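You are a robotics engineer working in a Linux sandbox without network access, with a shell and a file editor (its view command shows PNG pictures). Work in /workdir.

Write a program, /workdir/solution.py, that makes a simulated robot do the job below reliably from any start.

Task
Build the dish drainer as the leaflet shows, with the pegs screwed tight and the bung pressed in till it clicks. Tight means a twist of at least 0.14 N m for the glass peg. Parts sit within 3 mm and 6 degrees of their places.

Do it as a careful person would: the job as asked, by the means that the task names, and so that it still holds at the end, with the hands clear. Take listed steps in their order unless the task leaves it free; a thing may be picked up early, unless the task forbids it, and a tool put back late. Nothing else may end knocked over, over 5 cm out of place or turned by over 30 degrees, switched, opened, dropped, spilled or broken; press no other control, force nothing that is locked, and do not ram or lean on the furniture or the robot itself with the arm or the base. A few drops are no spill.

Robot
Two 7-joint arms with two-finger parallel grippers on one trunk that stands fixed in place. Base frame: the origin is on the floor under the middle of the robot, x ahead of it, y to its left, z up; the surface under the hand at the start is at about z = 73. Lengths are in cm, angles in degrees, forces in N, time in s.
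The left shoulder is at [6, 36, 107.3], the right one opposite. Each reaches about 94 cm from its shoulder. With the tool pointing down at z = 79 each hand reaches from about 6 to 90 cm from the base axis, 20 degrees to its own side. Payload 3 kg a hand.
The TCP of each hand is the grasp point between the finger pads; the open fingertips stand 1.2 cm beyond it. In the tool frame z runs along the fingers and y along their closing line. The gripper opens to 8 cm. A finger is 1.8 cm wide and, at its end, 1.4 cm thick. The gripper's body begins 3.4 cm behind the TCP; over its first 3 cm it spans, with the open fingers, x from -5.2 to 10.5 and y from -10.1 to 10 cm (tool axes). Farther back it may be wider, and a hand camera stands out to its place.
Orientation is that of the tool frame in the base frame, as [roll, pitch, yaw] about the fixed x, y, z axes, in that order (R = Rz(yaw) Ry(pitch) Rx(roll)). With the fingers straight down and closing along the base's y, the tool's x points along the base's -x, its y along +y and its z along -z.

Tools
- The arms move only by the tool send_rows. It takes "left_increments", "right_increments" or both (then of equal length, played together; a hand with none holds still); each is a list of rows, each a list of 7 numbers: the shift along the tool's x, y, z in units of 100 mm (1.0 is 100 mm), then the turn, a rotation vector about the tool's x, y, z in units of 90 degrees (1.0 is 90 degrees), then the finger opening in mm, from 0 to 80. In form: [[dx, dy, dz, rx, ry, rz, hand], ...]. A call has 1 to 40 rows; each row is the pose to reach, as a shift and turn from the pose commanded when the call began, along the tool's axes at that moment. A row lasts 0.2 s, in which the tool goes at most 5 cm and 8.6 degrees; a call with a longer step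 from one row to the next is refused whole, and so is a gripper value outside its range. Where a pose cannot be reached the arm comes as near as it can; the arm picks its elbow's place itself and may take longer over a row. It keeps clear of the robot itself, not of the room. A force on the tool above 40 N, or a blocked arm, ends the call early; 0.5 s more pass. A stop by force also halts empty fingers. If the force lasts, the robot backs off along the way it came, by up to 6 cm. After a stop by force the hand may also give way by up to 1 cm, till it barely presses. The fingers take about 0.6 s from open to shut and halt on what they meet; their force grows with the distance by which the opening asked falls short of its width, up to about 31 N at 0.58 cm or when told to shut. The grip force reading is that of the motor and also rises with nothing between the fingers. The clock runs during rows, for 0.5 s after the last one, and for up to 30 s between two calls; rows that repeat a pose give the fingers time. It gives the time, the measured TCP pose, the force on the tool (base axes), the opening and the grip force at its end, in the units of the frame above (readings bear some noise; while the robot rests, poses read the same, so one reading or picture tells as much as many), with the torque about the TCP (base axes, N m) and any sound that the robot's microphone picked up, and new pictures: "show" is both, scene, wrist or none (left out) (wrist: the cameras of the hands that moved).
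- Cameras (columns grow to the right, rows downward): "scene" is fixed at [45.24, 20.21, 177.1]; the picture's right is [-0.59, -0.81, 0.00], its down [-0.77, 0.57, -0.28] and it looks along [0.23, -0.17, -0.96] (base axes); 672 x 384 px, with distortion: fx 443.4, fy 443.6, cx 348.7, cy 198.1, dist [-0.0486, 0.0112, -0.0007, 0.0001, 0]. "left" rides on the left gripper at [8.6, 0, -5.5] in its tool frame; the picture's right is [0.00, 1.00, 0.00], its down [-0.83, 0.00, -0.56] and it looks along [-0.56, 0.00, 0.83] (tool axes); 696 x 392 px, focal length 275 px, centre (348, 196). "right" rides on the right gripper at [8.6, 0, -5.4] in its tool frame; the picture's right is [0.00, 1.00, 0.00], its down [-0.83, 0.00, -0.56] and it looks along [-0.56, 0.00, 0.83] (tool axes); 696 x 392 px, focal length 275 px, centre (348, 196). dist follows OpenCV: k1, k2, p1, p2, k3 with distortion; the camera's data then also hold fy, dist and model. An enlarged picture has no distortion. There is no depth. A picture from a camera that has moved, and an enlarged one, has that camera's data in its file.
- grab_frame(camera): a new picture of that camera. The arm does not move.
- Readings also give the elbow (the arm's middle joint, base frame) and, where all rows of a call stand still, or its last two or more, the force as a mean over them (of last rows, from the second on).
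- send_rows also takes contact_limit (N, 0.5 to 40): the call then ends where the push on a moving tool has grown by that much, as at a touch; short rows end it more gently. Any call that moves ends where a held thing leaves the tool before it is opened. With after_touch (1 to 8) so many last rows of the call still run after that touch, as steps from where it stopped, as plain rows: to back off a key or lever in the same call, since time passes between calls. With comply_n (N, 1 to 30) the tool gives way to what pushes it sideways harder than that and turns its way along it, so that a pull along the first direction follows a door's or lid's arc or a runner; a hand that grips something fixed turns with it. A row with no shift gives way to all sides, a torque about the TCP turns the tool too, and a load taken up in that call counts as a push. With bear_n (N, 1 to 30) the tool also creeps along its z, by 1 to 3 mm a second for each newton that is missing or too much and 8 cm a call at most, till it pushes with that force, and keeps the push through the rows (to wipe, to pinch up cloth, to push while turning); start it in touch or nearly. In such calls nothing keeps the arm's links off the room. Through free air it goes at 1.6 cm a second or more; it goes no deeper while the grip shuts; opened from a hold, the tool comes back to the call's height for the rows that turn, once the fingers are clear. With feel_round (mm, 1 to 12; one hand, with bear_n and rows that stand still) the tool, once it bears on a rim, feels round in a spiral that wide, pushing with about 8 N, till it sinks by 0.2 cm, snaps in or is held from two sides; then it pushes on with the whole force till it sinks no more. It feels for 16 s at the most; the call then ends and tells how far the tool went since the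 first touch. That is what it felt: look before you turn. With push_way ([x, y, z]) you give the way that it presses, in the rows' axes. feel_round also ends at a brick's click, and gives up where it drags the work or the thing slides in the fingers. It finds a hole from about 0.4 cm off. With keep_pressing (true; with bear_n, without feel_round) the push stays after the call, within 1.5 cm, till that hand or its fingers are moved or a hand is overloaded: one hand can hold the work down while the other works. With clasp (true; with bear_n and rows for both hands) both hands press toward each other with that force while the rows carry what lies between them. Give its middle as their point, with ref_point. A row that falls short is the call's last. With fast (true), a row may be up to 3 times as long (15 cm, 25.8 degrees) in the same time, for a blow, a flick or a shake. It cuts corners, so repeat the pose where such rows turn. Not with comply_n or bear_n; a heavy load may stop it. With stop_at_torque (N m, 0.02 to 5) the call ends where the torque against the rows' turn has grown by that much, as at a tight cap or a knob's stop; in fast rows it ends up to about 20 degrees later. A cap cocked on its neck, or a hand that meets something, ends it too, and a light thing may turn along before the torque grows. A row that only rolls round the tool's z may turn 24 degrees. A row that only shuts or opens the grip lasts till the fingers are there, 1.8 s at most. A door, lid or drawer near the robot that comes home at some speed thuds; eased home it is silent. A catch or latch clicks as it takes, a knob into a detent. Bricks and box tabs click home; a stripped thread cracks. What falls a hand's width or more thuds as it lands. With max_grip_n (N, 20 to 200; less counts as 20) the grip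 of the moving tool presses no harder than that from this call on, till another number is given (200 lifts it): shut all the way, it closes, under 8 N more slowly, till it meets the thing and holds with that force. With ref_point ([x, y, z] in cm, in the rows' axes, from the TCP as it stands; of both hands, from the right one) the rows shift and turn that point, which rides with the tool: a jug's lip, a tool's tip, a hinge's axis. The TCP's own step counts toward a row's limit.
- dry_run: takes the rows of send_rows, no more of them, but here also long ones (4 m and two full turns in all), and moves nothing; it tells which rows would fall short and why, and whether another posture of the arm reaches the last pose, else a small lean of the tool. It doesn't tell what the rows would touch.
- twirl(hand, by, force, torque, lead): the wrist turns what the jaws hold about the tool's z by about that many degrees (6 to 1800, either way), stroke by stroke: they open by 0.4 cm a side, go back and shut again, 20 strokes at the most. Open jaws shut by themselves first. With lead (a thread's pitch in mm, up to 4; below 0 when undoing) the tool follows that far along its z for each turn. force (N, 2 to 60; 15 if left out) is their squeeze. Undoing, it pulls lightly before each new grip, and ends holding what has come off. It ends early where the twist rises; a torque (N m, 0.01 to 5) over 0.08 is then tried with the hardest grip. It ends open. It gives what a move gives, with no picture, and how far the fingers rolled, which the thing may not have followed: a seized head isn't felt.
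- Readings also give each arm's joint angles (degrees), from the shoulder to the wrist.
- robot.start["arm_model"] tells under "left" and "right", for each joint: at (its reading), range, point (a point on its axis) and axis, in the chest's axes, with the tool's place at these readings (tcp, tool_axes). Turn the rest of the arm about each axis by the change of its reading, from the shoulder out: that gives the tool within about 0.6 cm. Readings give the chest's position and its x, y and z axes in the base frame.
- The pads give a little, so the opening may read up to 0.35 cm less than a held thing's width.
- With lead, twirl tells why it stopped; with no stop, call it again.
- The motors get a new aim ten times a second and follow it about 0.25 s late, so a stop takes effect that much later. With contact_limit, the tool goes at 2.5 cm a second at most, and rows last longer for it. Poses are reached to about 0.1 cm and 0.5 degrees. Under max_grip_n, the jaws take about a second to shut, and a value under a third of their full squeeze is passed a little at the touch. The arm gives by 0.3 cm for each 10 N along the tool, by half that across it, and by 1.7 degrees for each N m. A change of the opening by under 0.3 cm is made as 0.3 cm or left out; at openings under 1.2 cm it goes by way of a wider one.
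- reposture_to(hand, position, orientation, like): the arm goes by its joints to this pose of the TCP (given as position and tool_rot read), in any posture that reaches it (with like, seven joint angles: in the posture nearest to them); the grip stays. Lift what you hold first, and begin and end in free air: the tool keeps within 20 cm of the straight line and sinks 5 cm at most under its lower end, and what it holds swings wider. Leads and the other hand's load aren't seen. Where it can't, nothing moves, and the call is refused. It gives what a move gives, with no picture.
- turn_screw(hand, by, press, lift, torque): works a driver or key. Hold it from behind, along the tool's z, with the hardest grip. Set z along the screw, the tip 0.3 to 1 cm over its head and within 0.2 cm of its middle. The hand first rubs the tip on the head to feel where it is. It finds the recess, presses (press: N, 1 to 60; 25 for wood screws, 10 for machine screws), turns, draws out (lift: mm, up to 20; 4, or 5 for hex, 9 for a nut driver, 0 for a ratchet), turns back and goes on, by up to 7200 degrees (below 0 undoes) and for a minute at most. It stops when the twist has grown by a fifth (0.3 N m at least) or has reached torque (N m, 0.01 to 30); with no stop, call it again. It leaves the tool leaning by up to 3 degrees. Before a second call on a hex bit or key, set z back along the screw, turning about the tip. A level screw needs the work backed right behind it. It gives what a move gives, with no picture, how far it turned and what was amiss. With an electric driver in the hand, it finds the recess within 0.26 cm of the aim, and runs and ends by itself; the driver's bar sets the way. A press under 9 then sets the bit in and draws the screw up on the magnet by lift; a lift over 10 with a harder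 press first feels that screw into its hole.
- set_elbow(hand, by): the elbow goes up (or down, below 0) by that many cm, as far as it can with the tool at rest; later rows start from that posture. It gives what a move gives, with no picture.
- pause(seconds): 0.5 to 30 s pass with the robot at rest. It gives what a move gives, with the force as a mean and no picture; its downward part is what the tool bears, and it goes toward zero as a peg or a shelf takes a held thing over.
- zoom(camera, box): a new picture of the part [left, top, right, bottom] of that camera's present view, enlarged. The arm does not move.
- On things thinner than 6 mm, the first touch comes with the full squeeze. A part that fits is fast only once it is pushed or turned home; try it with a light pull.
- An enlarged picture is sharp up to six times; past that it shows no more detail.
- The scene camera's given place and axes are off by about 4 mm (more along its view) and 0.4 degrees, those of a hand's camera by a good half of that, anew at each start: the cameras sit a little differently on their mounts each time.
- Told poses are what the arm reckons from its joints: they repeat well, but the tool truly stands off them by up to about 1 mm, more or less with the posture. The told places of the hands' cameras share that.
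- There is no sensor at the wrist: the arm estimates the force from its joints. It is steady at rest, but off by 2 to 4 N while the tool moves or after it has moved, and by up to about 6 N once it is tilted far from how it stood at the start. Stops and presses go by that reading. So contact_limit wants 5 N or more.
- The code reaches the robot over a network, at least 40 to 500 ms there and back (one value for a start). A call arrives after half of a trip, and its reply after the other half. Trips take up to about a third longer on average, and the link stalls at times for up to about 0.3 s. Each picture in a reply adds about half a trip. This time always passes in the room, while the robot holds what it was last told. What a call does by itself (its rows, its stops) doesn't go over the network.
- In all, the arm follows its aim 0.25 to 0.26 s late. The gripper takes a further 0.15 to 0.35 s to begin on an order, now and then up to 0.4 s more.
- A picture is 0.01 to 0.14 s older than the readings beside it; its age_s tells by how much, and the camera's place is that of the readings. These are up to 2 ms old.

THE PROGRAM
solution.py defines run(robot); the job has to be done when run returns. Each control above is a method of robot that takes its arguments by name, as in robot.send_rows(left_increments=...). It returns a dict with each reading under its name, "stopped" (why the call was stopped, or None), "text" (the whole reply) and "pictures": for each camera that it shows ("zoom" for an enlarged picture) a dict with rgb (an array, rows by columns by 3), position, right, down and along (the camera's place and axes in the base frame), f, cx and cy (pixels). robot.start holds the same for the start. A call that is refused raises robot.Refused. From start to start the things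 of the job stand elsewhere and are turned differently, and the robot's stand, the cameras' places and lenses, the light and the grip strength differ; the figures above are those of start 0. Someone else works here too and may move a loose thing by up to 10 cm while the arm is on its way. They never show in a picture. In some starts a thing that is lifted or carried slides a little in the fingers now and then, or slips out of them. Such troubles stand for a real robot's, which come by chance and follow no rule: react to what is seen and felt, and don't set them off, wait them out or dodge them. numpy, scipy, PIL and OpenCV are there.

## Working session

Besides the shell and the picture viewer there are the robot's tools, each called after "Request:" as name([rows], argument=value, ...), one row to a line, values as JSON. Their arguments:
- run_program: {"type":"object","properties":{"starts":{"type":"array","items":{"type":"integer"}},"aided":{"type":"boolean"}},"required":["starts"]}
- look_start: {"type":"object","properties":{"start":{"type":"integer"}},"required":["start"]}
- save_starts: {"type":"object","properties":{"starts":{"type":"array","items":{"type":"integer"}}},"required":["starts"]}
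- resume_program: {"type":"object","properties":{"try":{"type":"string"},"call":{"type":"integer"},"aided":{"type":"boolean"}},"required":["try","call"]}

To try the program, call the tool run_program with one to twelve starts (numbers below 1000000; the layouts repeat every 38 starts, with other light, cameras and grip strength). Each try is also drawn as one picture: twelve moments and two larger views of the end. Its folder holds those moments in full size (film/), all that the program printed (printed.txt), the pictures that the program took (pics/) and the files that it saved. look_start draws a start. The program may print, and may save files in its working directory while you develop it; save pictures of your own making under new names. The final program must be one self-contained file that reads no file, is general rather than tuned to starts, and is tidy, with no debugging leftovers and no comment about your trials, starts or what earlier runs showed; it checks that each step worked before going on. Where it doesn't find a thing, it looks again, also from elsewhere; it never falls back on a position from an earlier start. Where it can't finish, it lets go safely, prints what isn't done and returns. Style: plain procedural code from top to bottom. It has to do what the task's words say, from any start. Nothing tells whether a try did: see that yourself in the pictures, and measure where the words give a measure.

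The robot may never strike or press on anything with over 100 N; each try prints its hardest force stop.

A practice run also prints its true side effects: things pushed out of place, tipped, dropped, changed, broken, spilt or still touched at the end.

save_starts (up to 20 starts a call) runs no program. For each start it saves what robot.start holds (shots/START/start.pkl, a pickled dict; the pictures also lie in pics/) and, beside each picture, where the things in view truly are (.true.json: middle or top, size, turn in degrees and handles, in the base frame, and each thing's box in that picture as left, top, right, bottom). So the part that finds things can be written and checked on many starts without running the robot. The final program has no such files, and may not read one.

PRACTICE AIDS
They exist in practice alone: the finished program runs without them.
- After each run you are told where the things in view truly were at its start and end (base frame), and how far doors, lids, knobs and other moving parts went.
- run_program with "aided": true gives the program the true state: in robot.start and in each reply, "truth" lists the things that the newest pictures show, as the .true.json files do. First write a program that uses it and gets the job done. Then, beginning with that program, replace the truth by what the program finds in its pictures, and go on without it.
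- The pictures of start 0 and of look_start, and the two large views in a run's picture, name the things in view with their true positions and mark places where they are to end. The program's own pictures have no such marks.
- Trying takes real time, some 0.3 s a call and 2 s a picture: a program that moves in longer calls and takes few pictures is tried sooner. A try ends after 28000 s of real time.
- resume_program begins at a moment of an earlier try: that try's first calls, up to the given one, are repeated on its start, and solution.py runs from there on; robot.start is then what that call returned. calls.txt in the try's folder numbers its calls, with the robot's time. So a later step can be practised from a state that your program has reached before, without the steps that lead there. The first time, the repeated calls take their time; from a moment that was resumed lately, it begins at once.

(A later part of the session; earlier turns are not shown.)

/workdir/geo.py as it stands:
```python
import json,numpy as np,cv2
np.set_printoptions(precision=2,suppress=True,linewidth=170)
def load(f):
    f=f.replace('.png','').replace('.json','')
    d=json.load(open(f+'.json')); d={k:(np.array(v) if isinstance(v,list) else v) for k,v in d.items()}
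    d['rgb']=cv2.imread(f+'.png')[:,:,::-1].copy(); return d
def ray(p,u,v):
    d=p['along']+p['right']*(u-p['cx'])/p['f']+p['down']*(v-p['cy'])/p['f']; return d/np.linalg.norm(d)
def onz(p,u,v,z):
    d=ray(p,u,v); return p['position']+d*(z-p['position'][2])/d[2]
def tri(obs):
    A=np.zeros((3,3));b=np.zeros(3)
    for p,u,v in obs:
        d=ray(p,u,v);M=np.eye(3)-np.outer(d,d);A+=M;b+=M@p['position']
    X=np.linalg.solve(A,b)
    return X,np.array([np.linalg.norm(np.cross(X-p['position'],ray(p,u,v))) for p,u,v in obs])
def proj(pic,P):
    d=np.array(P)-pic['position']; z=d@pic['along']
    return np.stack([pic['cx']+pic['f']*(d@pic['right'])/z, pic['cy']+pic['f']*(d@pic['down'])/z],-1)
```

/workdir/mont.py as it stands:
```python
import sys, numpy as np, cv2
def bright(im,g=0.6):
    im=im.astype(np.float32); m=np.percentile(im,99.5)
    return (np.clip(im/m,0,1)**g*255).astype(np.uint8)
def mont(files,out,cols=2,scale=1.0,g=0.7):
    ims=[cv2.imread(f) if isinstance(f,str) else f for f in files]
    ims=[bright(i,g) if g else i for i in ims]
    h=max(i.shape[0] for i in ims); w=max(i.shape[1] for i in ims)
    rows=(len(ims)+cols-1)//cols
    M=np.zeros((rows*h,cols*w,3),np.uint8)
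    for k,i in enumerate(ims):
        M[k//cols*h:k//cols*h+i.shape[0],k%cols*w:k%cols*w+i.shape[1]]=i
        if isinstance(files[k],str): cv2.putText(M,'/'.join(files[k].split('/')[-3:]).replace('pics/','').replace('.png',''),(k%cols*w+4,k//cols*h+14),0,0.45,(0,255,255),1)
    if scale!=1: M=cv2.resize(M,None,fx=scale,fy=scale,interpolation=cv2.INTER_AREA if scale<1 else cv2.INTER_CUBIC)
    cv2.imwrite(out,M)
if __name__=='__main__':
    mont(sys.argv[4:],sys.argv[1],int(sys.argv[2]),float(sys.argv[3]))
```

```bash
cd /workdir; for d in $(ls -d runs/* | tail -8); do echo $d $(grep -E '^wall|^B' $d/printed.txt) $(grep -c reach $d/printed.txt) $(tail -2 $d/printed.txt | head -1 | cut -c1-10); done;  python3 mont.py v/a.png 4 0.6 $(for d in $(ls -d runs/* | tail -4); do ls $d/pics/*zoom.png | tail -4; done)
```

```text
runs/006_start0 wall 1798361695.0554588 B [71.5 -1.5 74. ] wall 1798361734.943338 0 r 29.9 [
runs/006_start13 wall 1798361694.769378 B [66.5 3.5 74. ] wall 1798361733.62496 0 r 27.6 [
runs/006_start16 wall 1798361673.414395 B [66.5 -6.5 74. ] wall 1798361724.208726 0 r 37.9 [
runs/006_start3 wall 1798361673.4203548 B [66.5 8.5 74. ] wall 1798361720.5829997 0 r 33.8 [
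runs/006_start4 wall 1798361697.4315612 B [66.5 3.5 74. ] wall 1798361739.397708 0 r 30.5 [
runs/006_start6 wall 1798361673.415643 B [66.5 3.5 74. ] wall 1798361720.131457 0 r 36.9 [
runs/006_start7 wall 1798361673.4121706 B [66.5 3.5 74. ] wall 1798361716.7504778 0 r 30.6 [
runs/006_start8 wall 1798361695.2850852 B [66.5 -6.5 74. ] wall 1798361736.3800943 0 r 31.2 [
```

View /workdir/v/a.png

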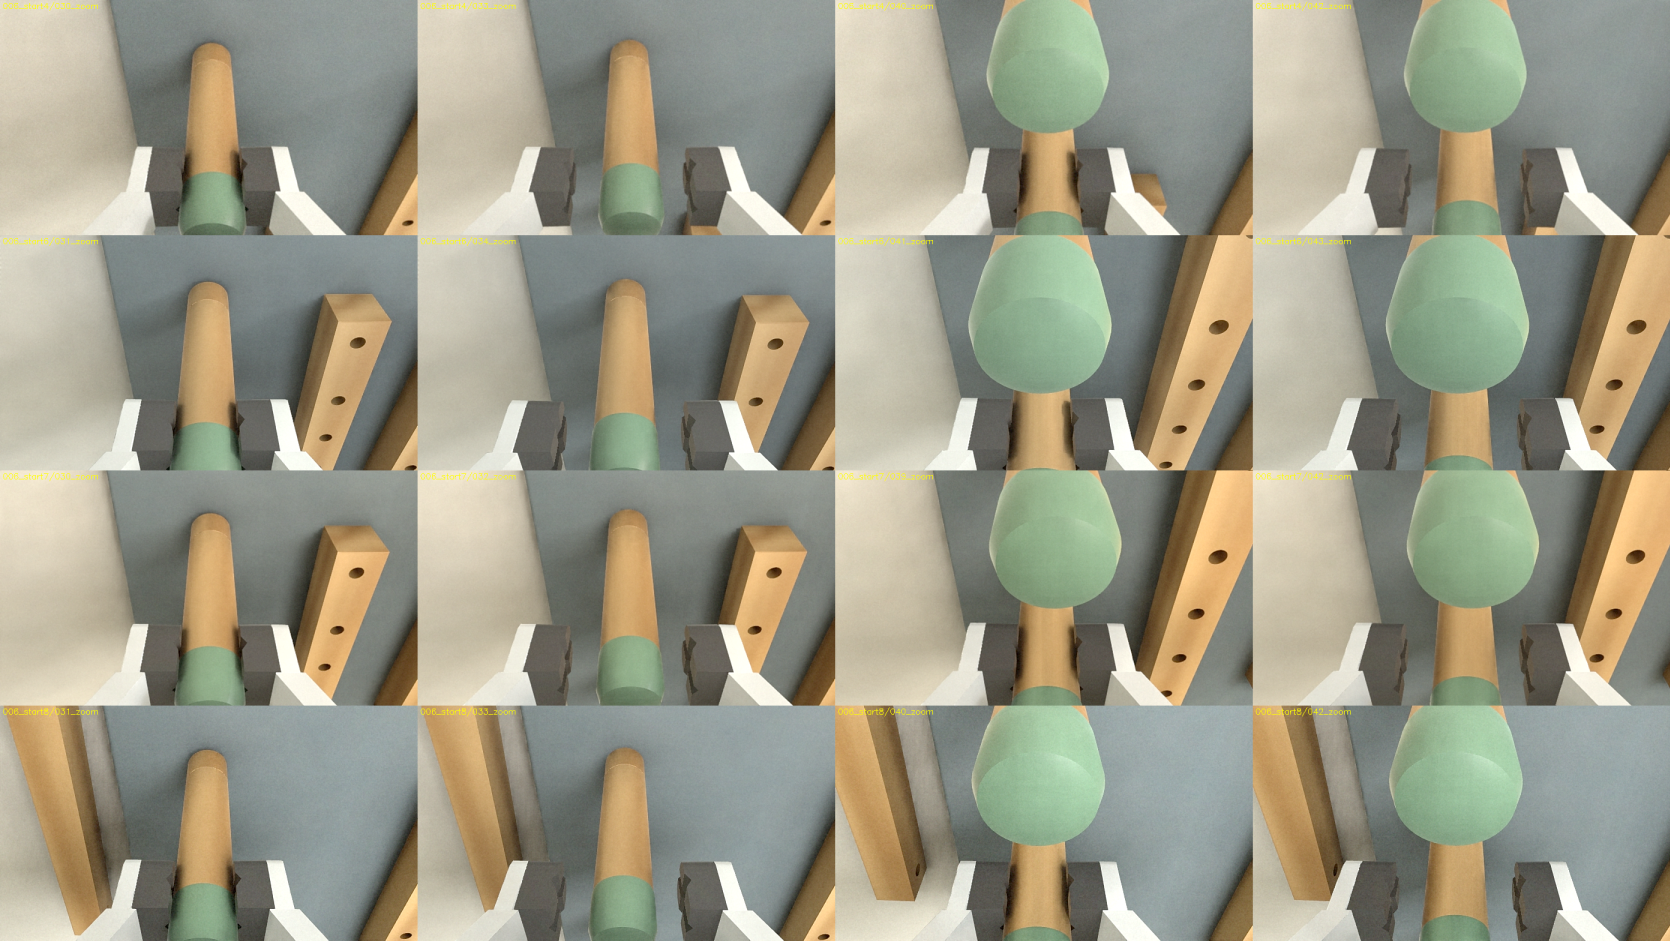

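```bash
cd /workdir
mkdir -p src; cat > src/10_head.py <<'EOF'
"""Builds the dish drainer: rails, pegs, hoops, bung, cutlery holder, divider.

Lengths are in cm, angles in degrees, poses are 4 x 4 matrices in the robot's base frame.
"""
import itertools

import cv2
import numpy as np
from scipy.spatial.transform import Rotation

HANDS = ("left", "right")
UP = np.array([0.0, 0.0, 1.0])
S = {}  # the robot, its last readings and what is known of the things on the table


# ---------------------------------------------------------------- poses

def turn(axis, degrees):
    T = np.eye(4)
    axis = np.eye(3)["xyz".index(axis)] if isinstance(axis, str) else axis
    T[:3, :3] = Rotation.from_rotvec(np.radians(degrees) * axis).as_matrix()
    return T


def shift(x, y, z):
    T = np.eye(4)
    T[:3, 3] = x, y, z
    return T


def inv(T):
    out = np.eye(4)
    out[:3, :3] = T[:3, :3].T
    out[:3, 3] = -T[:3, :3].T @ T[:3, 3]
    return out


def carry(T, points):
    return np.asarray(points, float) @ T[:3, :3].T + T[:3, 3]


def nudge(x):
    """The pose of a shift x[:3] and a rotation vector x[3:]."""
    T = shift(*x[:3])
    T[:3, :3] = Rotation.from_rotvec(np.radians(x[3:6])).as_matrix()
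    return T


def as_six(T):
    return np.r_[T[:3, 3], Rotation.from_matrix(T[:3, :3]).as_rotvec(degrees=True)]


def unit(v):
    return v / (np.linalg.norm(v, axis=-1, keepdims=True) + 1e-12)


def angle(a, b):
    return np.degrees(np.arccos(np.clip(unit(a) @ unit(b), -1, 1)))


def heading(v):
    return np.degrees(np.arctan2(v[1], v[0]))


def wrap(degrees):
    return (degrees + 180) % 360 - 180


DOWN = turn("y", 180)  # the tool pointing down, its camera on the robot's side


# ---------------------------------------------------------------- shapes, as convex sets of corners

def block(xs, ys, zs):
    return np.array(list(itertools.product(xs, ys, zs)), float)


def circle(radius, z, n=32):
    a = np.linspace(0, 2 * np.pi, n, endpoint=False)
    return np.c_[radius * np.cos(a), radius * np.sin(a), np.full(n, z)]


def lathe(*profile):
    return np.vstack([circle(radius, z) for radius, z in profile])


def rounded(half_x, half_y, radius, z):
    a = np.radians(np.add.outer([0, 90, 180, 270], np.linspace(0, 90, 6)))
    x = np.array([[1], [-1], [-1], [1]]) * (half_x - radius) + radius * np.cos(a)
    y = np.array([[1], [1], [-1], [-1]]) * (half_y - radius) + radius * np.sin(a)
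    return np.c_[x.ravel(), y.ravel(), np.full(x.size, z)]


EOF
cat > t4.py <<'EOF'
import glob,json,pickle,numpy as np,cv2
exec(open('src/10_head.py').read())
np.set_printoptions(precision=3,suppress=True,linewidth=170)
for s in [0,3,4]:
    st=pickle.load(open(f'shots/{s}/start.pkl','rb'))
    for h in HANDS:
        p=st['pictures'][h]; C=np.eye(4); C[:3,:3]=np.c_[p['right'],p['down'],p['along']]; C[:3,3]=p['position']
        T=shift(*st[h+'_position']); T[:3,:3]=Rotation.from_euler('xyz',st[h+'_tool_rot'],degrees=True).as_matrix()
        M=inv(T)@C; print(s,h,M[:3,3],Rotation.from_matrix(M[:3,:3]).as_euler('ZXY',degrees=True),p['f'],p['cx'],p['cy'])
f=sorted(glob.glob('runs/006_start3/pics/*zoom.png'))
import mont
mont.mont(f[:4],'v/a.png',2,1.0,1.0)
EOF
python3 t4.py
```

```text
0 left [ 8.52  -0.015 -5.45 ] [ 90.01  -34.234   0.126] 275.4 348.0 196.0
0 right [ 8.64  0.02 -5.41] [ 90.009 -34.286   0.062] 275.4 348.0 196.0
3 left [ 8.52  -0.075 -5.43 ] [ 90.043 -34.167  -0.036] 275.4 348.0 196.0
3 right [ 8.61   0.105 -5.43 ] [ 90.019 -34.159  -0.069] 275.4 348.0 196.0
4 left [ 8.599 -0.065 -5.425] [ 90.002 -34.098  -0.075] 275.4 348.0 196.0
4 right [ 8.511  0.08  -5.425] [ 89.983 -34.051  -0.016] 275.4 348.0 196.0
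```

View /workdir/v/a.png

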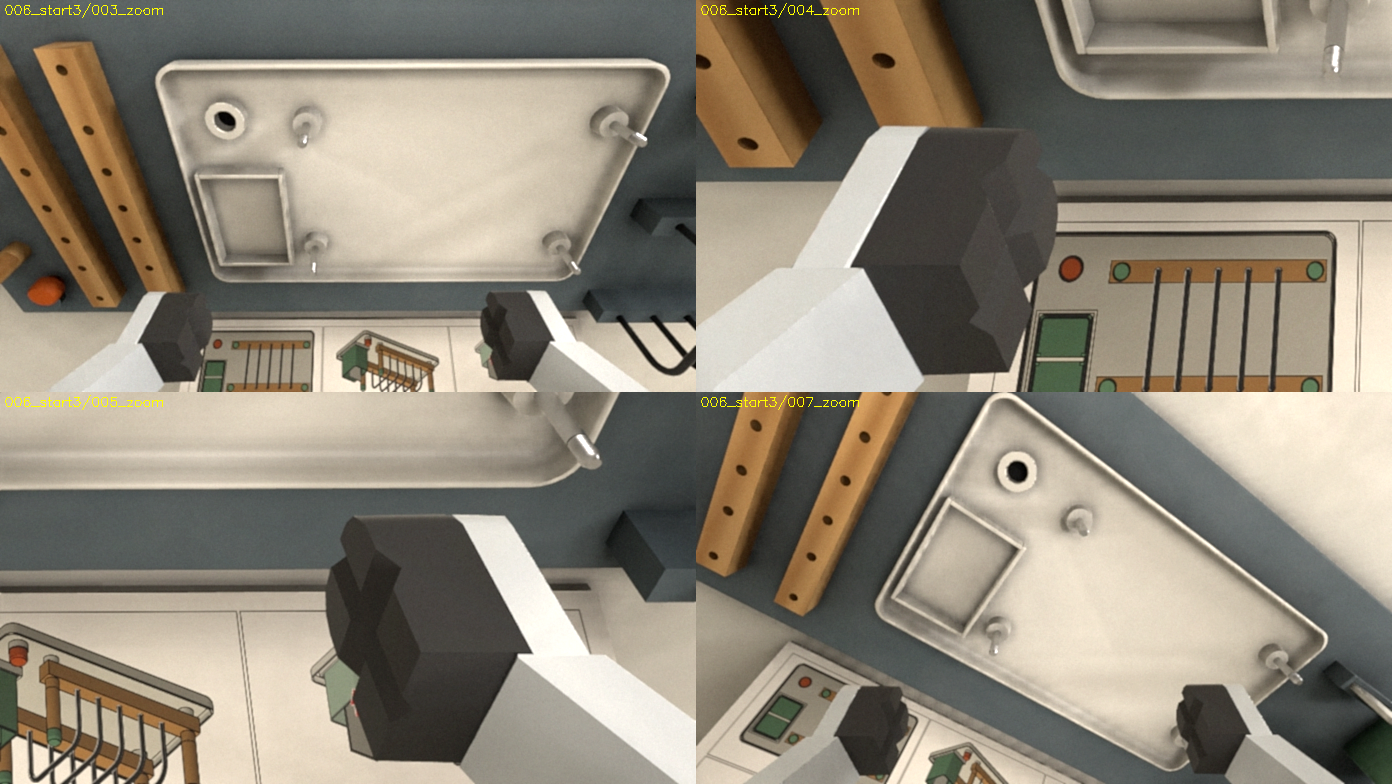

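```bash
cd /workdir; cat > t5.py <<'EOF'
import glob,json,pickle,numpy as np,cv2
from geo import *
# colour statistics of the parts in the start pictures
rows={}
for s in range(20):
    st=pickle.load(open(f'shots/{s}/start.pkl','rb'))
    for h in ('left','right'):
        p=st['pictures'][h]; im=cv2.GaussianBlur(p['rgb'].astype(np.float32),(0,0),1.0)+2
        g=im.mean(2); m=(g>np.percentile(g[:260],60)); m[260:]=0
        w=np.median(im[m],0); 
        rows.setdefault('white',[]).append([np.log(w[0]/w[1]),np.log(w[2]/w[1]),w[1]])
        for t in json.load(open(f'shots/{s}/pics/000_{h}.true.json'))['things']:
            c=np.array(t['centre']); pts={}
            if 'rail' in t['name']: pts['wood']=c+[1.6,0,1]
            if 'peg' in t['name']: pts['mint']=c+[0,0,3.7]; pts['pegwood']=c
            if 'bung' in t['name']: pts['orange']=c
            if 'holder' in t['name']: pts['green']=c+[0,0,-2]; pts['greenin']=c+[0,0,4.5]
            if 'divider' in t['name']: pts['div']=c
            if 'board' in t['name']: pts['board']=c+[-13,-10,-.8]
            for k,P in pts.items():
                u,v=proj(p,P)
                if 3<u<690 and 3<v<265:
                    q=im[int(v),int(u)]/w; rows.setdefault(k,[]).append([np.log(q[0]/q[1]),np.log(q[2]/q[1]),q[1]])
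for k,v in rows.items(): v=np.array(v); print(k,len(v),*np.percentile(v,[3,15,50,85,97],axis=0).T)
EOF
python3 t5.py
```

```text
white 40 [-0.02  0.    0.03  0.05  0.06] [-0.15 -0.12 -0.09 -0.06 -0.05] [ 85.02  91.96 105.99 117.28 125.7 ]
wood 51 [0.26 0.27 0.29 0.31 0.31] [-0.49 -0.47 -0.45 -0.41 -0.4 ] [0.49 0.52 0.58 0.63 0.68]
green 17 [-0.44 -0.34 -0.3  -0.28 -0.22] [-0.28 -0.22 -0.2  -0.15 -0.13] [0.24 0.3  0.47 0.56 0.6 ]
greenin 15 [-0.75 -0.65 -0.58 -0.4  -0.39] [-0.55 -0.46 -0.42 -0.23 -0.19] [0.07 0.12 0.16 0.28 0.37]
div 19 [-0.17 -0.01 -0.01  0.    0.01] [-0.1  -0.   -0.    0.01  0.01] [0.62 0.76 0.82 0.86 1.01]
board 30 [-0.15 -0.14 -0.13 -0.12 -0.11] [0.08 0.08 0.09 0.1  0.11] [0.37 0.43 0.47 0.51 0.54]
mint 52 [-0.31 -0.3  -0.3  -0.28 -0.27] [-0.2  -0.19 -0.17 -0.16 -0.15] [0.55 0.57 0.69 0.76 0.8 ]
pegwood 67 [-0.16  0.25  0.27  0.31  0.32] [-0.55 -0.5  -0.45 -0.4  -0.18] [0.37 0.42 0.5  0.62 0.71]
orange 12 [0.68 0.7  0.72 0.76 0.77] [-0.93 -0.87 -0.81 -0.7  -0.65] [0.24 0.28 0.35 0.44 0.47]
```

```bash
cd /workdir; cat > src/20_vision.py <<'EOF'
# ---------------------------------------------------------------- pictures

# hue of each material against white, as (log red/green, log blue/green), and its spread
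HUES = {"wood": (0.31, -0.48, 0.15), "mint": (-0.30, -0.18, 0.10), "green": (-0.42, -0.27, 0.19),
        "orange": (0.78, -0.88, 0.24), "board": (-0.14, 0.10, 0.07), "white": (0.0, 0.0, 0.08)}


def camera_pose(picture):
    T = shift(*picture["position"])
    T[:3, :3] = Rotation.from_matrix(np.c_[picture["right"], picture["down"], picture["along"]]).as_matrix()
    return T


def make_view(hand, picture, width):
    """A picture together with the tool pose and finger opening at which it was taken."""
    return {"hand": hand, "rgb": picture["rgb"].astype(np.float32), "f": picture["f"], "width": width,
            "centre": np.array([picture["cx"], picture["cy"]]) - 0.5,
            "tool": camera_pose(picture) @ inv(S["told_mount"][hand])}


def eye(view):
    return view["tool"] @ S["mount"][view["hand"]]


def project(view, points, camera=None):
    q = carry(inv(eye(view) if camera is None else camera), points)
    return view["centre"] + view["f"] * q[..., :2] / np.maximum(q[..., 2:], 0.5)


def on_level(view, pixels, z):
    """Where the rays through these pixels meet the level z."""
    camera = eye(view)
    flat = (np.asarray(pixels, float) - view["centre"]) / view["f"]
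    rays = np.concatenate([flat, np.ones_like(flat[..., :1])], -1) @ camera[:3, :3].T
    return camera[:3, 3] + rays * (z - camera[2, 3]) / np.minimum(rays[..., 2:], -1e-3)


def white_level(rgb):
    """The colour of the table top, the largest bright area above the fingers."""
    pixels = rgb[:260].reshape(-1, 3).astype(float) + 2
    return np.median(pixels[pixels.sum(1) > np.percentile(pixels.sum(1), 75)], axis=0)


def likeness(hand, rgb, material):
    """How much these colours look like the material, from 0 to 1."""
    c = (rgb + 2) / S["white"][hand]
    level = c[..., 1]
    red, blue = np.log(c[..., 0] / level), np.log(c[..., 2] / level)
    if material == "dark":
        return np.clip((0.40 - c.max(-1)) / 0.12, 0, 1) * np.exp(-(np.hypot(red, blue) / 0.2) ** 4)
    a, b, spread = HUES[material]
    like = np.exp(-0.7 * (np.hypot(red - a, blue - b) / spread) ** 4)
    if material == "white":
        like = like * np.clip((level - 0.3) / 0.15, 0, 1)
    return like


def mask_of(view, material):
    if material not in view:
        view[material] = likeness(view["hand"], cv2.GaussianBlur(view["rgb"], (0, 0), 1.0), material)
    return view[material]


def hull_of(view, corners):
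    pixels = project(view, corners).astype(np.float32)
    order = cv2.convexHull(pixels, returnPoints=False).ravel()
    return pixels[order], order


def paint(view, pieces, grow=0):
    """The pixels that these convex pieces cover."""
    canvas = np.zeros(view["rgb"].shape[:2], np.uint8)
    for corners in pieces:
        if carry(inv(eye(view)), corners)[:, 2].max() > 1:
            cv2.fillConvexPoly(canvas, np.round(hull_of(view, corners)[0] * 4).astype(np.int32), 1, shift=2)
    return cv2.dilate(canvas, np.ones((2 * grow + 1,) * 2, np.uint8)) if grow else canvas


def sample(image, pixels, fill=0):
    pixels = np.asarray(pixels, np.float32)
    out = cv2.remap(image, pixels.reshape(len(pixels), -1, 2), None, cv2.INTER_LINEAR,
                    borderMode=cv2.BORDER_CONSTANT, borderValue=fill)
    return out.reshape(pixels.shape[:-1] + image.shape[2:])


def finger_pieces(width):
    """Pads, finger ends and finger roots, in the tool's frame."""
    pieces = []
    for side in (-1, 1):
        def slab(y0, y1, z):
            return block((-0.9, 0.9), (side * (width / 2 + y0), side * (width / 2 + y1)), (z,))
        pieces += [np.vstack([slab(0.05, 1.4, 1.2), slab(0.05, 1.4, -1.2)]),
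                   np.vstack([slab(0.9, 1.7, -1.1), slab(1.6, 3.0, -3.4)])]
    return pieces


def hidden_mask(view, others=(), grow=4):
    fingers = [carry(view["tool"], piece) for piece in finger_pieces(view["width"])]
    return paint(view, fingers + list(others), grow)


# ---------------------------------------------------------------- fitting shapes to edges

def walk(view, T, starts, ends, inside, gap=7.0):
    """Points about `gap` pixels apart along segments, with their normals away from the pixel `inside`."""
    a, b = project(view, carry(T, starts)), project(view, carry(T, ends))
    length = np.minimum(np.linalg.norm(b - a, axis=1), 3000) + 1e-9
    reached = np.r_[0, np.cumsum(length)]
    at = np.arange(gap / 2, reached[-1], gap)
    k = np.searchsorted(reached, at) - 1
    share = ((at - reached[k]) / length[k])[:, None]
    depth_a, depth_b = (np.maximum(carry(inv(eye(view)) @ T, p[k])[:, 2:], 0.5) for p in (starts, ends))
    share = share * depth_a / (share * depth_a + (1 - share) * depth_b)
    normals = unit((b - a)[k] @ np.array([[0, 1], [-1, 0]]))
    normals *= np.sign(np.sum(normals * (a[k] - inside), axis=1))[:, None]
    return starts[k] + share * (ends[k] - starts[k]), normals


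def outline(view, shape, T, hidden):
    """The shape's visible outline and the rims of its holes: (points, normals, material) in groups."""
    groups = []
    pieces = [carry(T, corners) for corners, _ in shape["pieces"]]
    for i, (corners, material) in enumerate(shape["pieces"]):
        if material is None:
            continue
        hull, order = hull_of(view, pieces[i])
        points, normals = walk(view, T, corners[order], corners[np.roll(order, -1)], hull.mean(0))
        if len(points):
            covered = paint(view, pieces[:i] + pieces[i + 1:])
            keep = sample(covered, project(view, carry(T, points)) + 2.5 * normals) == 0
            groups.append((points[keep], normals[keep], material))
    for rim, facing, material in shape.get("rims", ()):
        if unit(eye(view)[:3, 3] - carry(T, rim.mean(0))) @ T[:3, :3] @ facing > 0.3:
            middle = project(view, carry(T, rim.mean(0)))
            groups.append(walk(view, T, rim, np.roll(rim, -1, 0), middle, 4.0) + (material,))
    visible = []
    for points, normals, material in groups:
        if len(points):
            world = carry(T, points)
            pixels = project(view, world)
            keep = (sample(hidden, pixels, 1) == 0) & (carry(inv(eye(view)), world)[:, 2] > 2)
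            keep &= np.all((pixels > 5) & (pixels < np.array(hidden.shape[::-1]) - 6), axis=1)
            if keep.any():
                visible.append((points[keep], normals[keep], material))
    return visible


def find_edges(view, pixels, normals, material, reach):
    """Offsets along the normals to the edge that has the material on its inner side; nan where there is none."""
    steps = np.arange(-reach - 3, reach + 3.01, 0.5)
    across = normals @ np.array([[0, 1], [-1, 0]])
    grid = (pixels[:, None, None] + steps[:, None, None] * normals[:, None, None]
            + np.array([-1.5, 0, 1.5])[:, None] * across[:, None, None])
    colours = sample(view["rgb"], np.clip(grid, 0, np.array(view["rgb"].shape[1::-1]) - 1)).mean(2)
    inner, outer = colours[:, :-12], colours[:, 12:]
    rise = np.sum((colours[:, 8:-4] - colours[:, 4:-8]) * unit(outer - inner), -1)
    brighter = np.log((outer.sum(-1) + 9) / (inner.sum(-1) + 9))
    if material == "hole":
        gate = np.clip(brighter / 0.15, 0, 1)
    elif material == "dark":
        gate = np.clip(brighter / 0.15, 0, 1) * likeness(view["hand"], inner, "dark")
    elif material == "white":
        gate = np.clip(-brighter / 0.15, 0, 1) * likeness(view["hand"], inner, "white")
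    else:
        gate = likeness(view["hand"], inner, material) * (1 - 0.8 * likeness(view["hand"], outer, material))
    strength = rise * gate / S["white"][view["hand"]][1]
    rows = np.arange(len(pixels))
    best = np.argmax(strength * np.exp(-0.5 * (steps[6:-6] / reach) ** 2), axis=1)
    found = strength[rows, best] > 0.03
    for _ in range(3):
        best = np.clip(best, 1, rise.shape[1] - 2)
        best = best - 1 + np.argmax([rise[rows, best - 1], rise[rows, best], rise[rows, best + 1]], axis=0)
    found &= (best > 0) & (best < rise.shape[1] - 1)
    best = np.clip(best, 1, rise.shape[1] - 2)
    low, peak, high = rise[rows, best - 1], rise[rows, best], rise[rows, best + 1]
    vertex = np.clip(0.5 * (high - low) / np.maximum(2 * peak - low - high, 1e-6), -1, 1)
    return np.where(found, steps[6:-6][best] + 0.5 * vertex, np.nan)


def match(view, groups, T, reach):
    """Pairs outline points with edges: (points, normals, the edges' places along the normals)."""
    points, normals, places = [np.zeros((0, 3))], [np.zeros((0, 2))], [np.zeros(0)]
    for p, n, material in groups:
        pixels = project(view, carry(T, p))
        points.append(p)
        normals.append(n)
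        places.append(np.sum(pixels * n, 1) + find_edges(view, pixels, n, material, reach))
    return np.vstack(points), np.vstack(normals), np.concatenate(places)


def misses(view, pairs, T, camera=None):
    points, normals, places = pairs
    return np.sum(project(view, carry(T, points), camera) * normals, 1) - places


def solve(errors, x, spread, scale):
    """Robust least squares on pixel errors, with x drawn toward zero by its spread."""
    for _ in range(3):
        r = errors(x)
        seen = np.isfinite(r)
        J = np.stack([(errors(x + 1e-3 * e) - r)[seen] / 1e-3 for e in np.eye(len(x))], 1)
        weights = 1 / (1 + (r[seen] / scale) ** 2) ** 2
        x = x - np.linalg.solve(J.T * weights @ J + np.diag(spread ** -2.0),
                                J.T @ (weights * r[seen]) + x / spread ** 2)
    return x


def fit(shape, T, views, spread, play=0.5, pivot=None, others=()):
    """Moves the pose T, by about `play` at most, till the shape's edges lie on those in the views.

    `spread` is how far it may shift along and turn about the axes of `pivot`. Returns the pose and the
    share of the outline that found its edge."""
    pivot = shift(*T[:3, 3]) if pivot is None else pivot
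    spread = np.maximum(spread, 1e-4)
    hidden = [hidden_mask(view, others) for view in views]

    def posed(x):
        return pivot @ nudge(x) @ inv(pivot) @ T

    x, last = np.zeros(6), np.zeros(0)
    for share in (1.0, 1.0, 0.5, 0.25, 0.0, 0.0):
        pairs, widest = [], 0
        for view, mask in zip(views, hidden):
            reach = max(3, round(share * play * view["f"] / np.linalg.norm(eye(view)[:3, 3] - T[:3, 3])))
            pairs.append(match(view, outline(view, shape, posed(x), mask), posed(x), reach))
            widest = max(widest, reach)

        def errors(x):
            return np.concatenate([misses(view, p, posed(x)) for view, p in zip(views, pairs)])

        x = solve(errors, x, spread, 0.5 * widest)
        last = errors(x)
    for view, p in zip(views, pairs): draw(view, p, posed(x))  # dbg
    return posed(x), np.sum(np.abs(last) < 1.5) / max(len(last), 25)


EOF
cat > src/15_parts.py <<'EOF'
# ---------------------------------------------------------------- the kit
# A part's frame has z up as it is fitted, and its origin in the middle of its underside. The base's frame
# has x toward the leaflet and y toward the hoops; its origin lies on the parts board.

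BOARD_THICKNESS = 1.0
STUDS = [(x, y) for x in (5.5, -5.5) for y in (-6.7, 13.9)]
STUD_TOP, BOSS_TOP, RAIL_HEIGHT = 4.5, 1.6, 2.0
RAIL_HOLES = (-10.3, -6.4, -3.2, 0.0, 3.2, 6.4, 10.3)
DRAIN = (-5.8, -12.15, 1.5)
FRAME = (2.85, -12.0)

BASE = {"pieces": [(np.vstack([rounded(9.5, 16.0, 1.4, 1.6), rounded(9.3, 15.8, 1.3, 0.0)]), "white")],
        "rims": [(circle(0.7, DRAIN[2]) + (DRAIN[0], DRAIN[1], 0), UP, "hole")]}


EOF
cat > src/90_dbg.py <<'EOF'
import os, pickle, time, traceback  # dbg
np.set_printoptions(precision=2, suppress=True, linewidth=220)  # dbg
def note(*a):  # dbg
    with open(S.get("logfile", "log.txt"), "a") as f: print(S.get("reply", {}).get("time_s", ""), *a, file=f)  # dbg
def draw(view, pairs, T):  # dbg
    im = view.setdefault("dbg", np.ascontiguousarray(np.clip(view["rgb"] * 190 / S["white"][view["hand"]][1], 0, 255).astype(np.uint8)[:, :, ::-1]))  # dbg
    for p, r in zip(project(view, carry(T, pairs[0])), misses(view, pairs, T)):  # dbg
        cv2.circle(im, (int(round(p[0])), int(round(p[1]))), 1, (0, 255, 0) if abs(r) < 1.5 else (0, 0, 255), -1)  # dbg
    if "tag" in view: cv2.imwrite(view["tag"] + ".jpg", im)  # dbg
EOF
cat > build.py <<'EOF'
import glob,sys
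def source(final=False):
    t=''.join(open(f).read() for f in sorted(glob.glob('/workdir/src/*.py')))
    if final: t=''.join(l for l in t.splitlines(True) if not l.rstrip().endswith('# dbg')).rstrip()+'\n'
    return t
if __name__=='__main__':
    a=sys.argv[1:]; t=source('final' in a)
    for f in a:
        if f.endswith('.py'): t+='\n'+open(f).read()
    compile(t,'solution.py','exec'); open('/workdir/solution.py','w').write(t)
EOF
cat > t6.py <<'EOF'
import build,glob,json,pickle,mont,geo
exec(build.source())
from scipy.optimize import least_squares
np.set_printoptions(precision=3)
Bs={0:(71.5,-1.5),3:(66.5,8.5),4:(66.5,3.5),6:(66.5,3.5),7:(66.5,3.5),8:(66.5,-6.5),13:(66.5,3.5),16:(66.5,-6.5)}
def setup(s):
    st=pickle.load(open(f'shots/{s}/start.pkl','rb'))
    S['told_mount']={};S['white']={}
    for h in HANDS:
        T=shift(*st[h+'_position']); T[:3,:3]=Rotation.from_euler('xyz',st[h+'_tool_rot'],degrees=True).as_matrix()
        S['told_mount'][h]=inv(T)@camera_pose(st['pictures'][h]); S['white'][h]=white_level(st['pictures'][h]['rgb'])
    S['mount']=dict(S['told_mount'])
def views(s,h):
    f=sorted(glob.glob(f'runs/006_start{s}/pics/*zoom.png'))[:12]; f=f[:6] if h=='right' else f[6:]
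    return [make_view(h,geo.load(x),4.0 if i==5 else 8.0) for i,x in enumerate(f)]
if __name__=='__main__':
  ims=[]
  for s in Bs:
    setup(s)
    for h in HANDS:
        V=views(s,h); T0=shift(*Bs[s],74)
        for v in (V[0],V[3],V[4]):
            T,q=fit(BASE,T0,[v],[1,1,1,1,1,1],0.8)
            if s in (0,3): print(s,h,as_six(inv(T0)@T),round(q,2))
        if s in (0,13): ims+=[V[0]['dbg'],V[4]['dbg']]
  mont.mont(ims[:4],'v/a.png',2,1,0)
EOF
time python3 t6.py
```

```text
0 left [-0.351  0.099  0.117  0.15  -0.423 -0.026] 0.99
0 left [-0.248  0.291  0.127  0.066 -0.075 -0.124] 1.0
0 left [-0.41  -0.094  0.116  0.135 -0.096 -0.134] 0.98
0 right [ 0.052  0.542  0.382  0.072 -0.564  0.25 ] 0.99
0 right [-0.071  0.573  0.355  0.292 -0.131  0.271] 0.99
0 right [ 0.108  0.467  0.488  0.048 -0.215  0.3  ] 1.0
3 left [-0.552  0.27   0.333 -0.114 -0.266  0.173] 0.99
3 left [-0.155  0.446  0.403 -0.152  0.11   0.129] 1.0
3 left [-0.685 -0.007  0.319 -0.178 -0.116  0.063] 0.98
3 right [-0.27   0.037 -0.068 -0.302 -0.34   0.172] 0.98
3 right [-0.134  0.004 -0.039 -0.034 -0.117  0.228] 0.99
3 right [-0.334  0.178  0.029 -0.246  0.137  0.178] 1.0
real	0m7.989s
user	0m5.245s
sys	0m0.292s
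```

View /workdir/v/a.png

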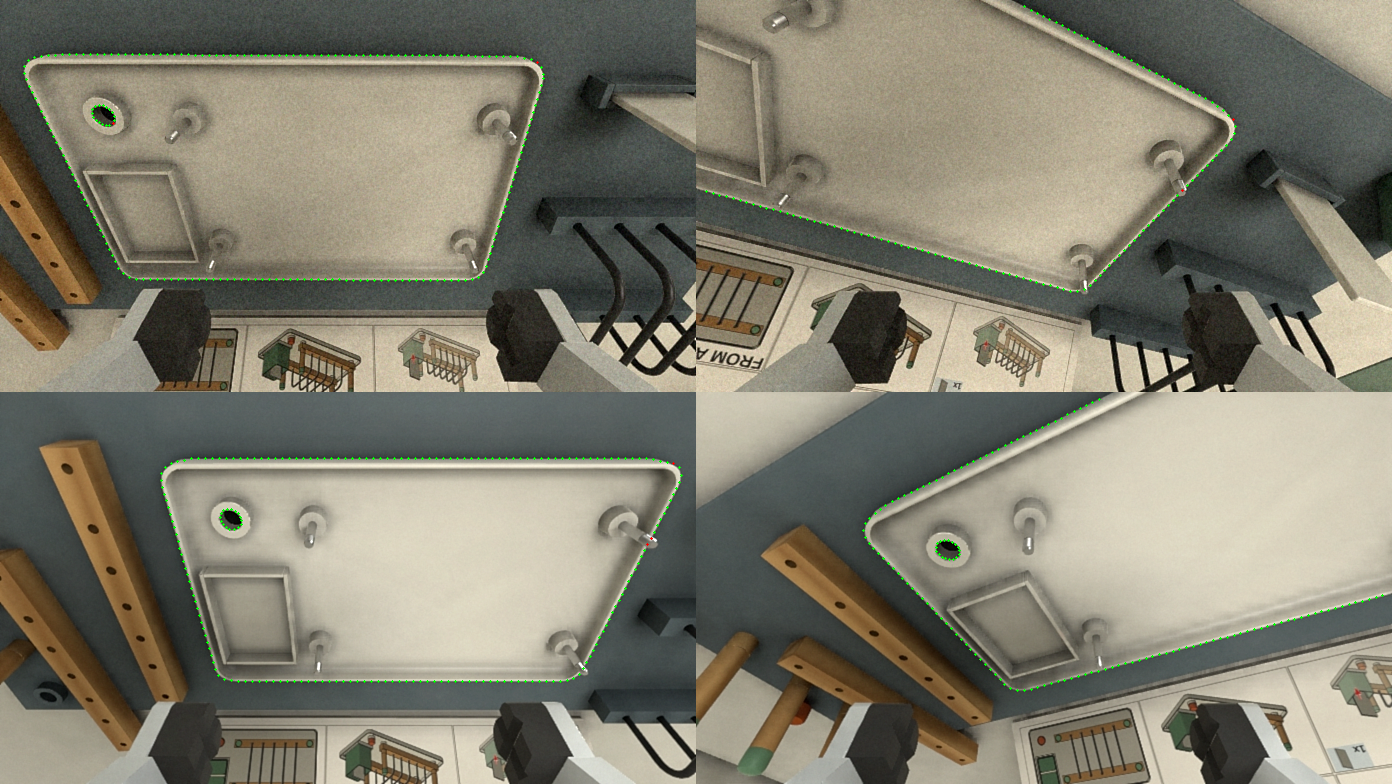

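```bash
cd /workdir; cat > t7.py <<'EOF'
from t6 import *
import scipy.sparse as sp
def base_shape(g):
    return {"pieces": [(np.vstack([rounded(g[0], g[1], g[2], g[3]), rounded(g[0]-g[4], g[1]-g[4], g[2]-g[4], 0.0)]), "white")],"rims": [(circle(g[5], g[6]) + (g[7], g[8], 0), UP, "hole")]}
def finger_lines(f,w):
    L=[]
    for s in (-1,1):
        y=lambda d: s*(w/2+d)
        L+=[((f[0],y(f[1]),-0.9),(f[0],y(f[1]+f[7]),0.8),(f[0],y(.5),0)),((-0.7,y(f[2]+f[8]),f[3]),(0.7,y(f[2]),f[3]),(0,y(.5),f[3])),
            ((f[0],y(.35),f[4]),(f[0],y(.85),f[4]),(f[0],y(.5),0)),((f[5],y(.3),f[3]+f[6]),(f[5],y(.8),f[3]+f[6]),(0,y(.5),f[3]))]
    return np.array(L,float)
g0=np.array([9.5,16,1.4,1.6,.2,.7,1.5,-5.8,-12.15]); f0=np.array([.9,1.0,.9,-1.2,1.15,-.9,0,0,0])
sg=np.array([.03,.03,.3,.3,.3,.1,.3,.3,.3]); sf=np.array([.02,.3,.3,.3,.3,.02,.01,.1,.1])
D=[]
for s in Bs:
    setup(s)
    for h in HANDS: D.append(dict(s=s,h=h,V=views(s,h),told=S['told_mount'][h],white=S['white'][h],x=np.zeros(6+18),T0=shift(*Bs[s],74)))
g=g0.copy(); f=f0.copy()
def cam(d,i,x):
    v=d['V'][i]; k={0:0,3:1,4:2}.get(i)
    return v['tool']@(nudge(x[6+6*k:12+6*k]) if k is not None else np.eye(4))@d['told']@nudge(x[:6])
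def collect(d,reach,fingers):
    h=d['h']; S['white'][h]=d['white']; S['mount'][h]=d['told']@nudge(d['x'][:6]); P=[]
    for i in (0,3,4):
        v=dict(d['V'][i]); v['tool']=cam(d,i,d['x'])@inv(S['mount'][h]); sh=base_shape(g)
        p,n,pl=match(v,outline(v,sh,d['T0'],hidden_mask(v)),d['T0'],reach)
        # derivative of the points by the geometry
        ring=np.hypot(p[:,0]-g[7],p[:,1]-g[8])<1; low=(~ring)*(1-p[:,2]/g[3]); G=np.zeros((len(p),3,9)); o=~ring
        sx,sy=np.sign(p[:,0]),np.sign(p[:,1]); q=np.c_[np.maximum(abs(p[:,0])-(g[0]-g[2]),0)*sx,np.maximum(abs(p[:,1])-(g[1]-g[2]),0)*sy]; nn=unit(q)
        G[:,0,0]=sx*o; G[:,1,1]=sy*o; G[:,:2,2]=(nn-np.c_[sx,sy])*o[:,None]; G[:,2,3]=o*(1-low); G[:,:2,4]=-nn*low[:,None]
        G[:,:2,5]=unit(p[:,:2]-g[7:9])*ring[:,None]; G[:,2,6]=ring; G[:,0,7]=ring; G[:,1,8]=ring
        P.append(('b',i,p,n,pl,G,g.copy()))
    if fingers:
      for i in (1,2,5):
        v=d['V'][i]; L=finger_lines(f,v['width'])
        for j,(a,b,c) in enumerate(L):
            p,n=walk(v,v['tool'],a[None],b[None],project(v,carry(v['tool'],c)),5.)
            uv=project(v,carry(v['tool'],p)); k=np.all((uv>5)&(uv<[690,386]),1)
            if k.any():
                p,n,pl=match(v,[(p[k],n[k],'dark')],v['tool'],fingers); P.append(('f',i,j,np.linalg.norm(p-a,axis=1)/np.linalg.norm(b-a),n,pl))
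    d['P']=P
def res(d,x,g,f):
    r=[]
    for e in d['P']:
        v=d['V'][e[1]]
        if e[0]=='b': r.append(misses(v,(e[2]+e[5]@(g-e[6]),e[3],e[4]),d['T0'],cam(d,e[1],x)))
        else:
            a,b,c=finger_lines(f,v['width'])[e[2]]; r.append(.5*misses(v,(a+e[3][:,None]*(b-a),e[4],e[5]),v['tool'],cam(d,e[1],x)))
    return np.concatenate(r)
sx=np.r_[[.5]*3,[.4]*3,np.tile([.04]*3+[.04]*3,3)]
for it,(reach,fr) in enumerate([(14,0),(8,0),(4,20),(4,20),(3,10),(3,5),(3,4),(3,4)]):
    N=18+24*len(D); H=np.zeros((N,N)); b=np.zeros(N); al=[]
    for k,d in enumerate(D):
        collect(d,reach,fr); z=np.r_[g,f,d['x']]; F=lambda z:res(d,z[18:],z[:9],z[9:18]); r=F(z); ok=np.isfinite(r)
        J=np.stack([(F(z+1e-4*e)-r)[ok]/1e-4 for e in np.eye(42)],1); r=r[ok]; w=1/(1+(r/(max(reach,fr/2)*.4))**2)**2*2; al.append(r)
        ix=np.r_[:18,18+24*k:42+24*k]; H[np.ix_(ix,ix)]+=J.T*w@J; b[ix]+=J.T@(w*r)
    z=np.r_[g-g0,f-f0,np.concatenate([d['x'] for d in D])]; sg_=np.r_[sg*(1 if it>0 else .01),sf,np.tile(sx,len(D))]
    dz=-np.linalg.solve(H+np.diag(sg_**-2.),b+z/sg_**2); g=g+dz[:9]; f=f+dz[9:18]
    for k,d in enumerate(D): d['x']=d['x']+dz[18+24*k:42+24*k]
    print(it,np.median(abs(np.concatenate(al))),g,f)
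for d in D: print(d['s'],d['h'],d['x'][:6],'kin',d['x'][6:].reshape(3,6).mean(0),d['x'][6:].reshape(3,6).std(0)[:3])
pickle.dump({(d['s'],d['h']):d['told']@nudge(d['x'][:6]) for d in D},open('v/mounts.pkl','wb'))
EOF
time python3 t7.py
```

```text
0 2.129854947328539 [  9.501  16.      1.404   1.602   0.163   0.699   1.505  -5.797 -12.16 ] [ 0.9   1.    0.9  -1.2   1.15 -0.9   0.    0.    0.  ]
1 0.14357701689003477 [  9.54   16.061   1.391   1.329   0.043   0.722   1.179  -5.824 -12.235] [ 0.9   1.    0.9  -1.2   1.15 -0.9   0.    0.    0.  ]
2 0.08628849685172213 [  9.528  16.044   1.386   1.302   0.031   0.723   1.149  -5.819 -12.221] [ 0.903  0.928  0.863 -1.027  1.281 -0.9    0.     0.008  0.032]
3 0.0776847004891863 [  9.524  16.039   1.384   1.304   0.031   0.723   1.15   -5.818 -12.218] [ 0.897  0.928  0.696 -0.964  1.309 -0.9    0.     0.008  0.236]
4 0.0765640698372465 [  9.528  16.045   1.386   1.303   0.03    0.723   1.149  -5.82  -12.222] [ 0.898  0.936  0.684 -1.047  1.308 -0.9    0.     0.002  0.213]
5 0.07403210550562278 [  9.529  16.045   1.385   1.307   0.031   0.723   1.153  -5.82  -12.222] [ 0.899  0.936  0.761 -1.142  1.304 -0.9    0.     0.002  0.043]
6 0.07364902645353766 [  9.529  16.046   1.385   1.307   0.031   0.723   1.154  -5.82  -12.222] [ 0.9    0.936  0.785 -1.099  1.304 -0.9    0.     0.002  0.038]
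7 0.07353706657890768 [  9.529  16.045   1.385   1.308   0.031   0.723   1.154  -5.82  -12.222] [ 0.899  0.936  0.772 -1.127  1.304 -0.9    0.     0.002  0.018]
0 left [ 0.     0.004  0.472  0.003 -0.07  -0.153] kin [ 0.001 -0.034 -0.051  0.013 -0.    -0.002] [0.067 0.017 0.018]
0 right [-0.262 -0.376  0.335  0.28  -0.354  0.098] kin [-0.009 -0.07   0.013  0.004  0.001  0.007] [0.013 0.018 0.012]
3 left [-0.275 -0.016  0.687 -0.094  0.076  0.183] kin [-0.019 -0.022 -0.012  0.004 -0.001  0.001] [0.018 0.004 0.012]
3 right [-0.04  -0.031  0.232  0.015  0.039  0.259] kin [-0.015 -0.026 -0.03   0.002 -0.    -0.   ] [0.026 0.025 0.026]
4 left [-0.07  -0.36   0.409 -0.153  0.052 -0.095] kin [-0.046  0.009 -0.005  0.005 -0.001 -0.01 ] [0.027 0.064 0.007]
4 right [-0.118 -0.213 -0.268 -0.011 -0.135  0.158] kin [-0.006 -0.018  0.031  0.006 -0.    -0.004] [0.005 0.015 0.009]
6 left [-0.091 -0.16   0.529  0.1   -0.025 -0.002] kin [ 0.031  0.012  0.031 -0.002  0.     0.002] [0.042 0.033 0.017]
6 right [ 0.135 -0.491  0.464  0.122  0.02  -0.05 ] kin [-0.008 -0.005 -0.02  -0.008 -0.     0.008] [0.052 0.022 0.01 ]
7 left [-0.029 -0.198  0.098  0.199  0.108  0.182] kin [ 0.015 -0.    -0.004 -0.004  0.     0.003] [0.048 0.035 0.003]
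7 right [-0.071 -0.169  0.125  0.077 -0.072 -0.143] kin [-0.009 -0.039  0.014  0.01  -0.    -0.004] [0.021 0.067 0.016]
8 left [ 0.121 -0.184  0.346  0.122  0.104  0.124] kin [ 0.045 -0.002 -0.004 -0.009  0.001  0.009] [0.038 0.013 0.028]
8 right [ 0.044 -0.292  0.185  0.11   0.098 -0.265] kin [ 0.01  -0.025  0.005  0.     0.     0.004] [0.028 0.005 0.015]
13 left [ 0.117 -0.252 -0.021  0.16  -0.248  0.166] kin [-0.016  0.023 -0.041 -0.002  0.     0.003] [0.031 0.019 0.006]
13 right [ 0.027 -0.104 -0.085  0.074 -0.125  0.164] kin [-0.009 -0.015 -0.012  0.006  0.    -0.004] [0.023 0.06  0.02 ]
16 left [-0.022 -0.216  0.725  0.125  0.068  0.021] kin [ 0.026 -0.013  0.052 -0.01   0.     0.016] [0.024 0.005 0.013]
16 right [-0.137 -0.058  1.103  0.012 -0.001 -0.223] kin [ 0.006  0.029  0.047  0.003  0.    -0.009] [0.012 0.013 0.005]
real	0m11.741s
user	0m17.998s
sys	0m0.658s
```

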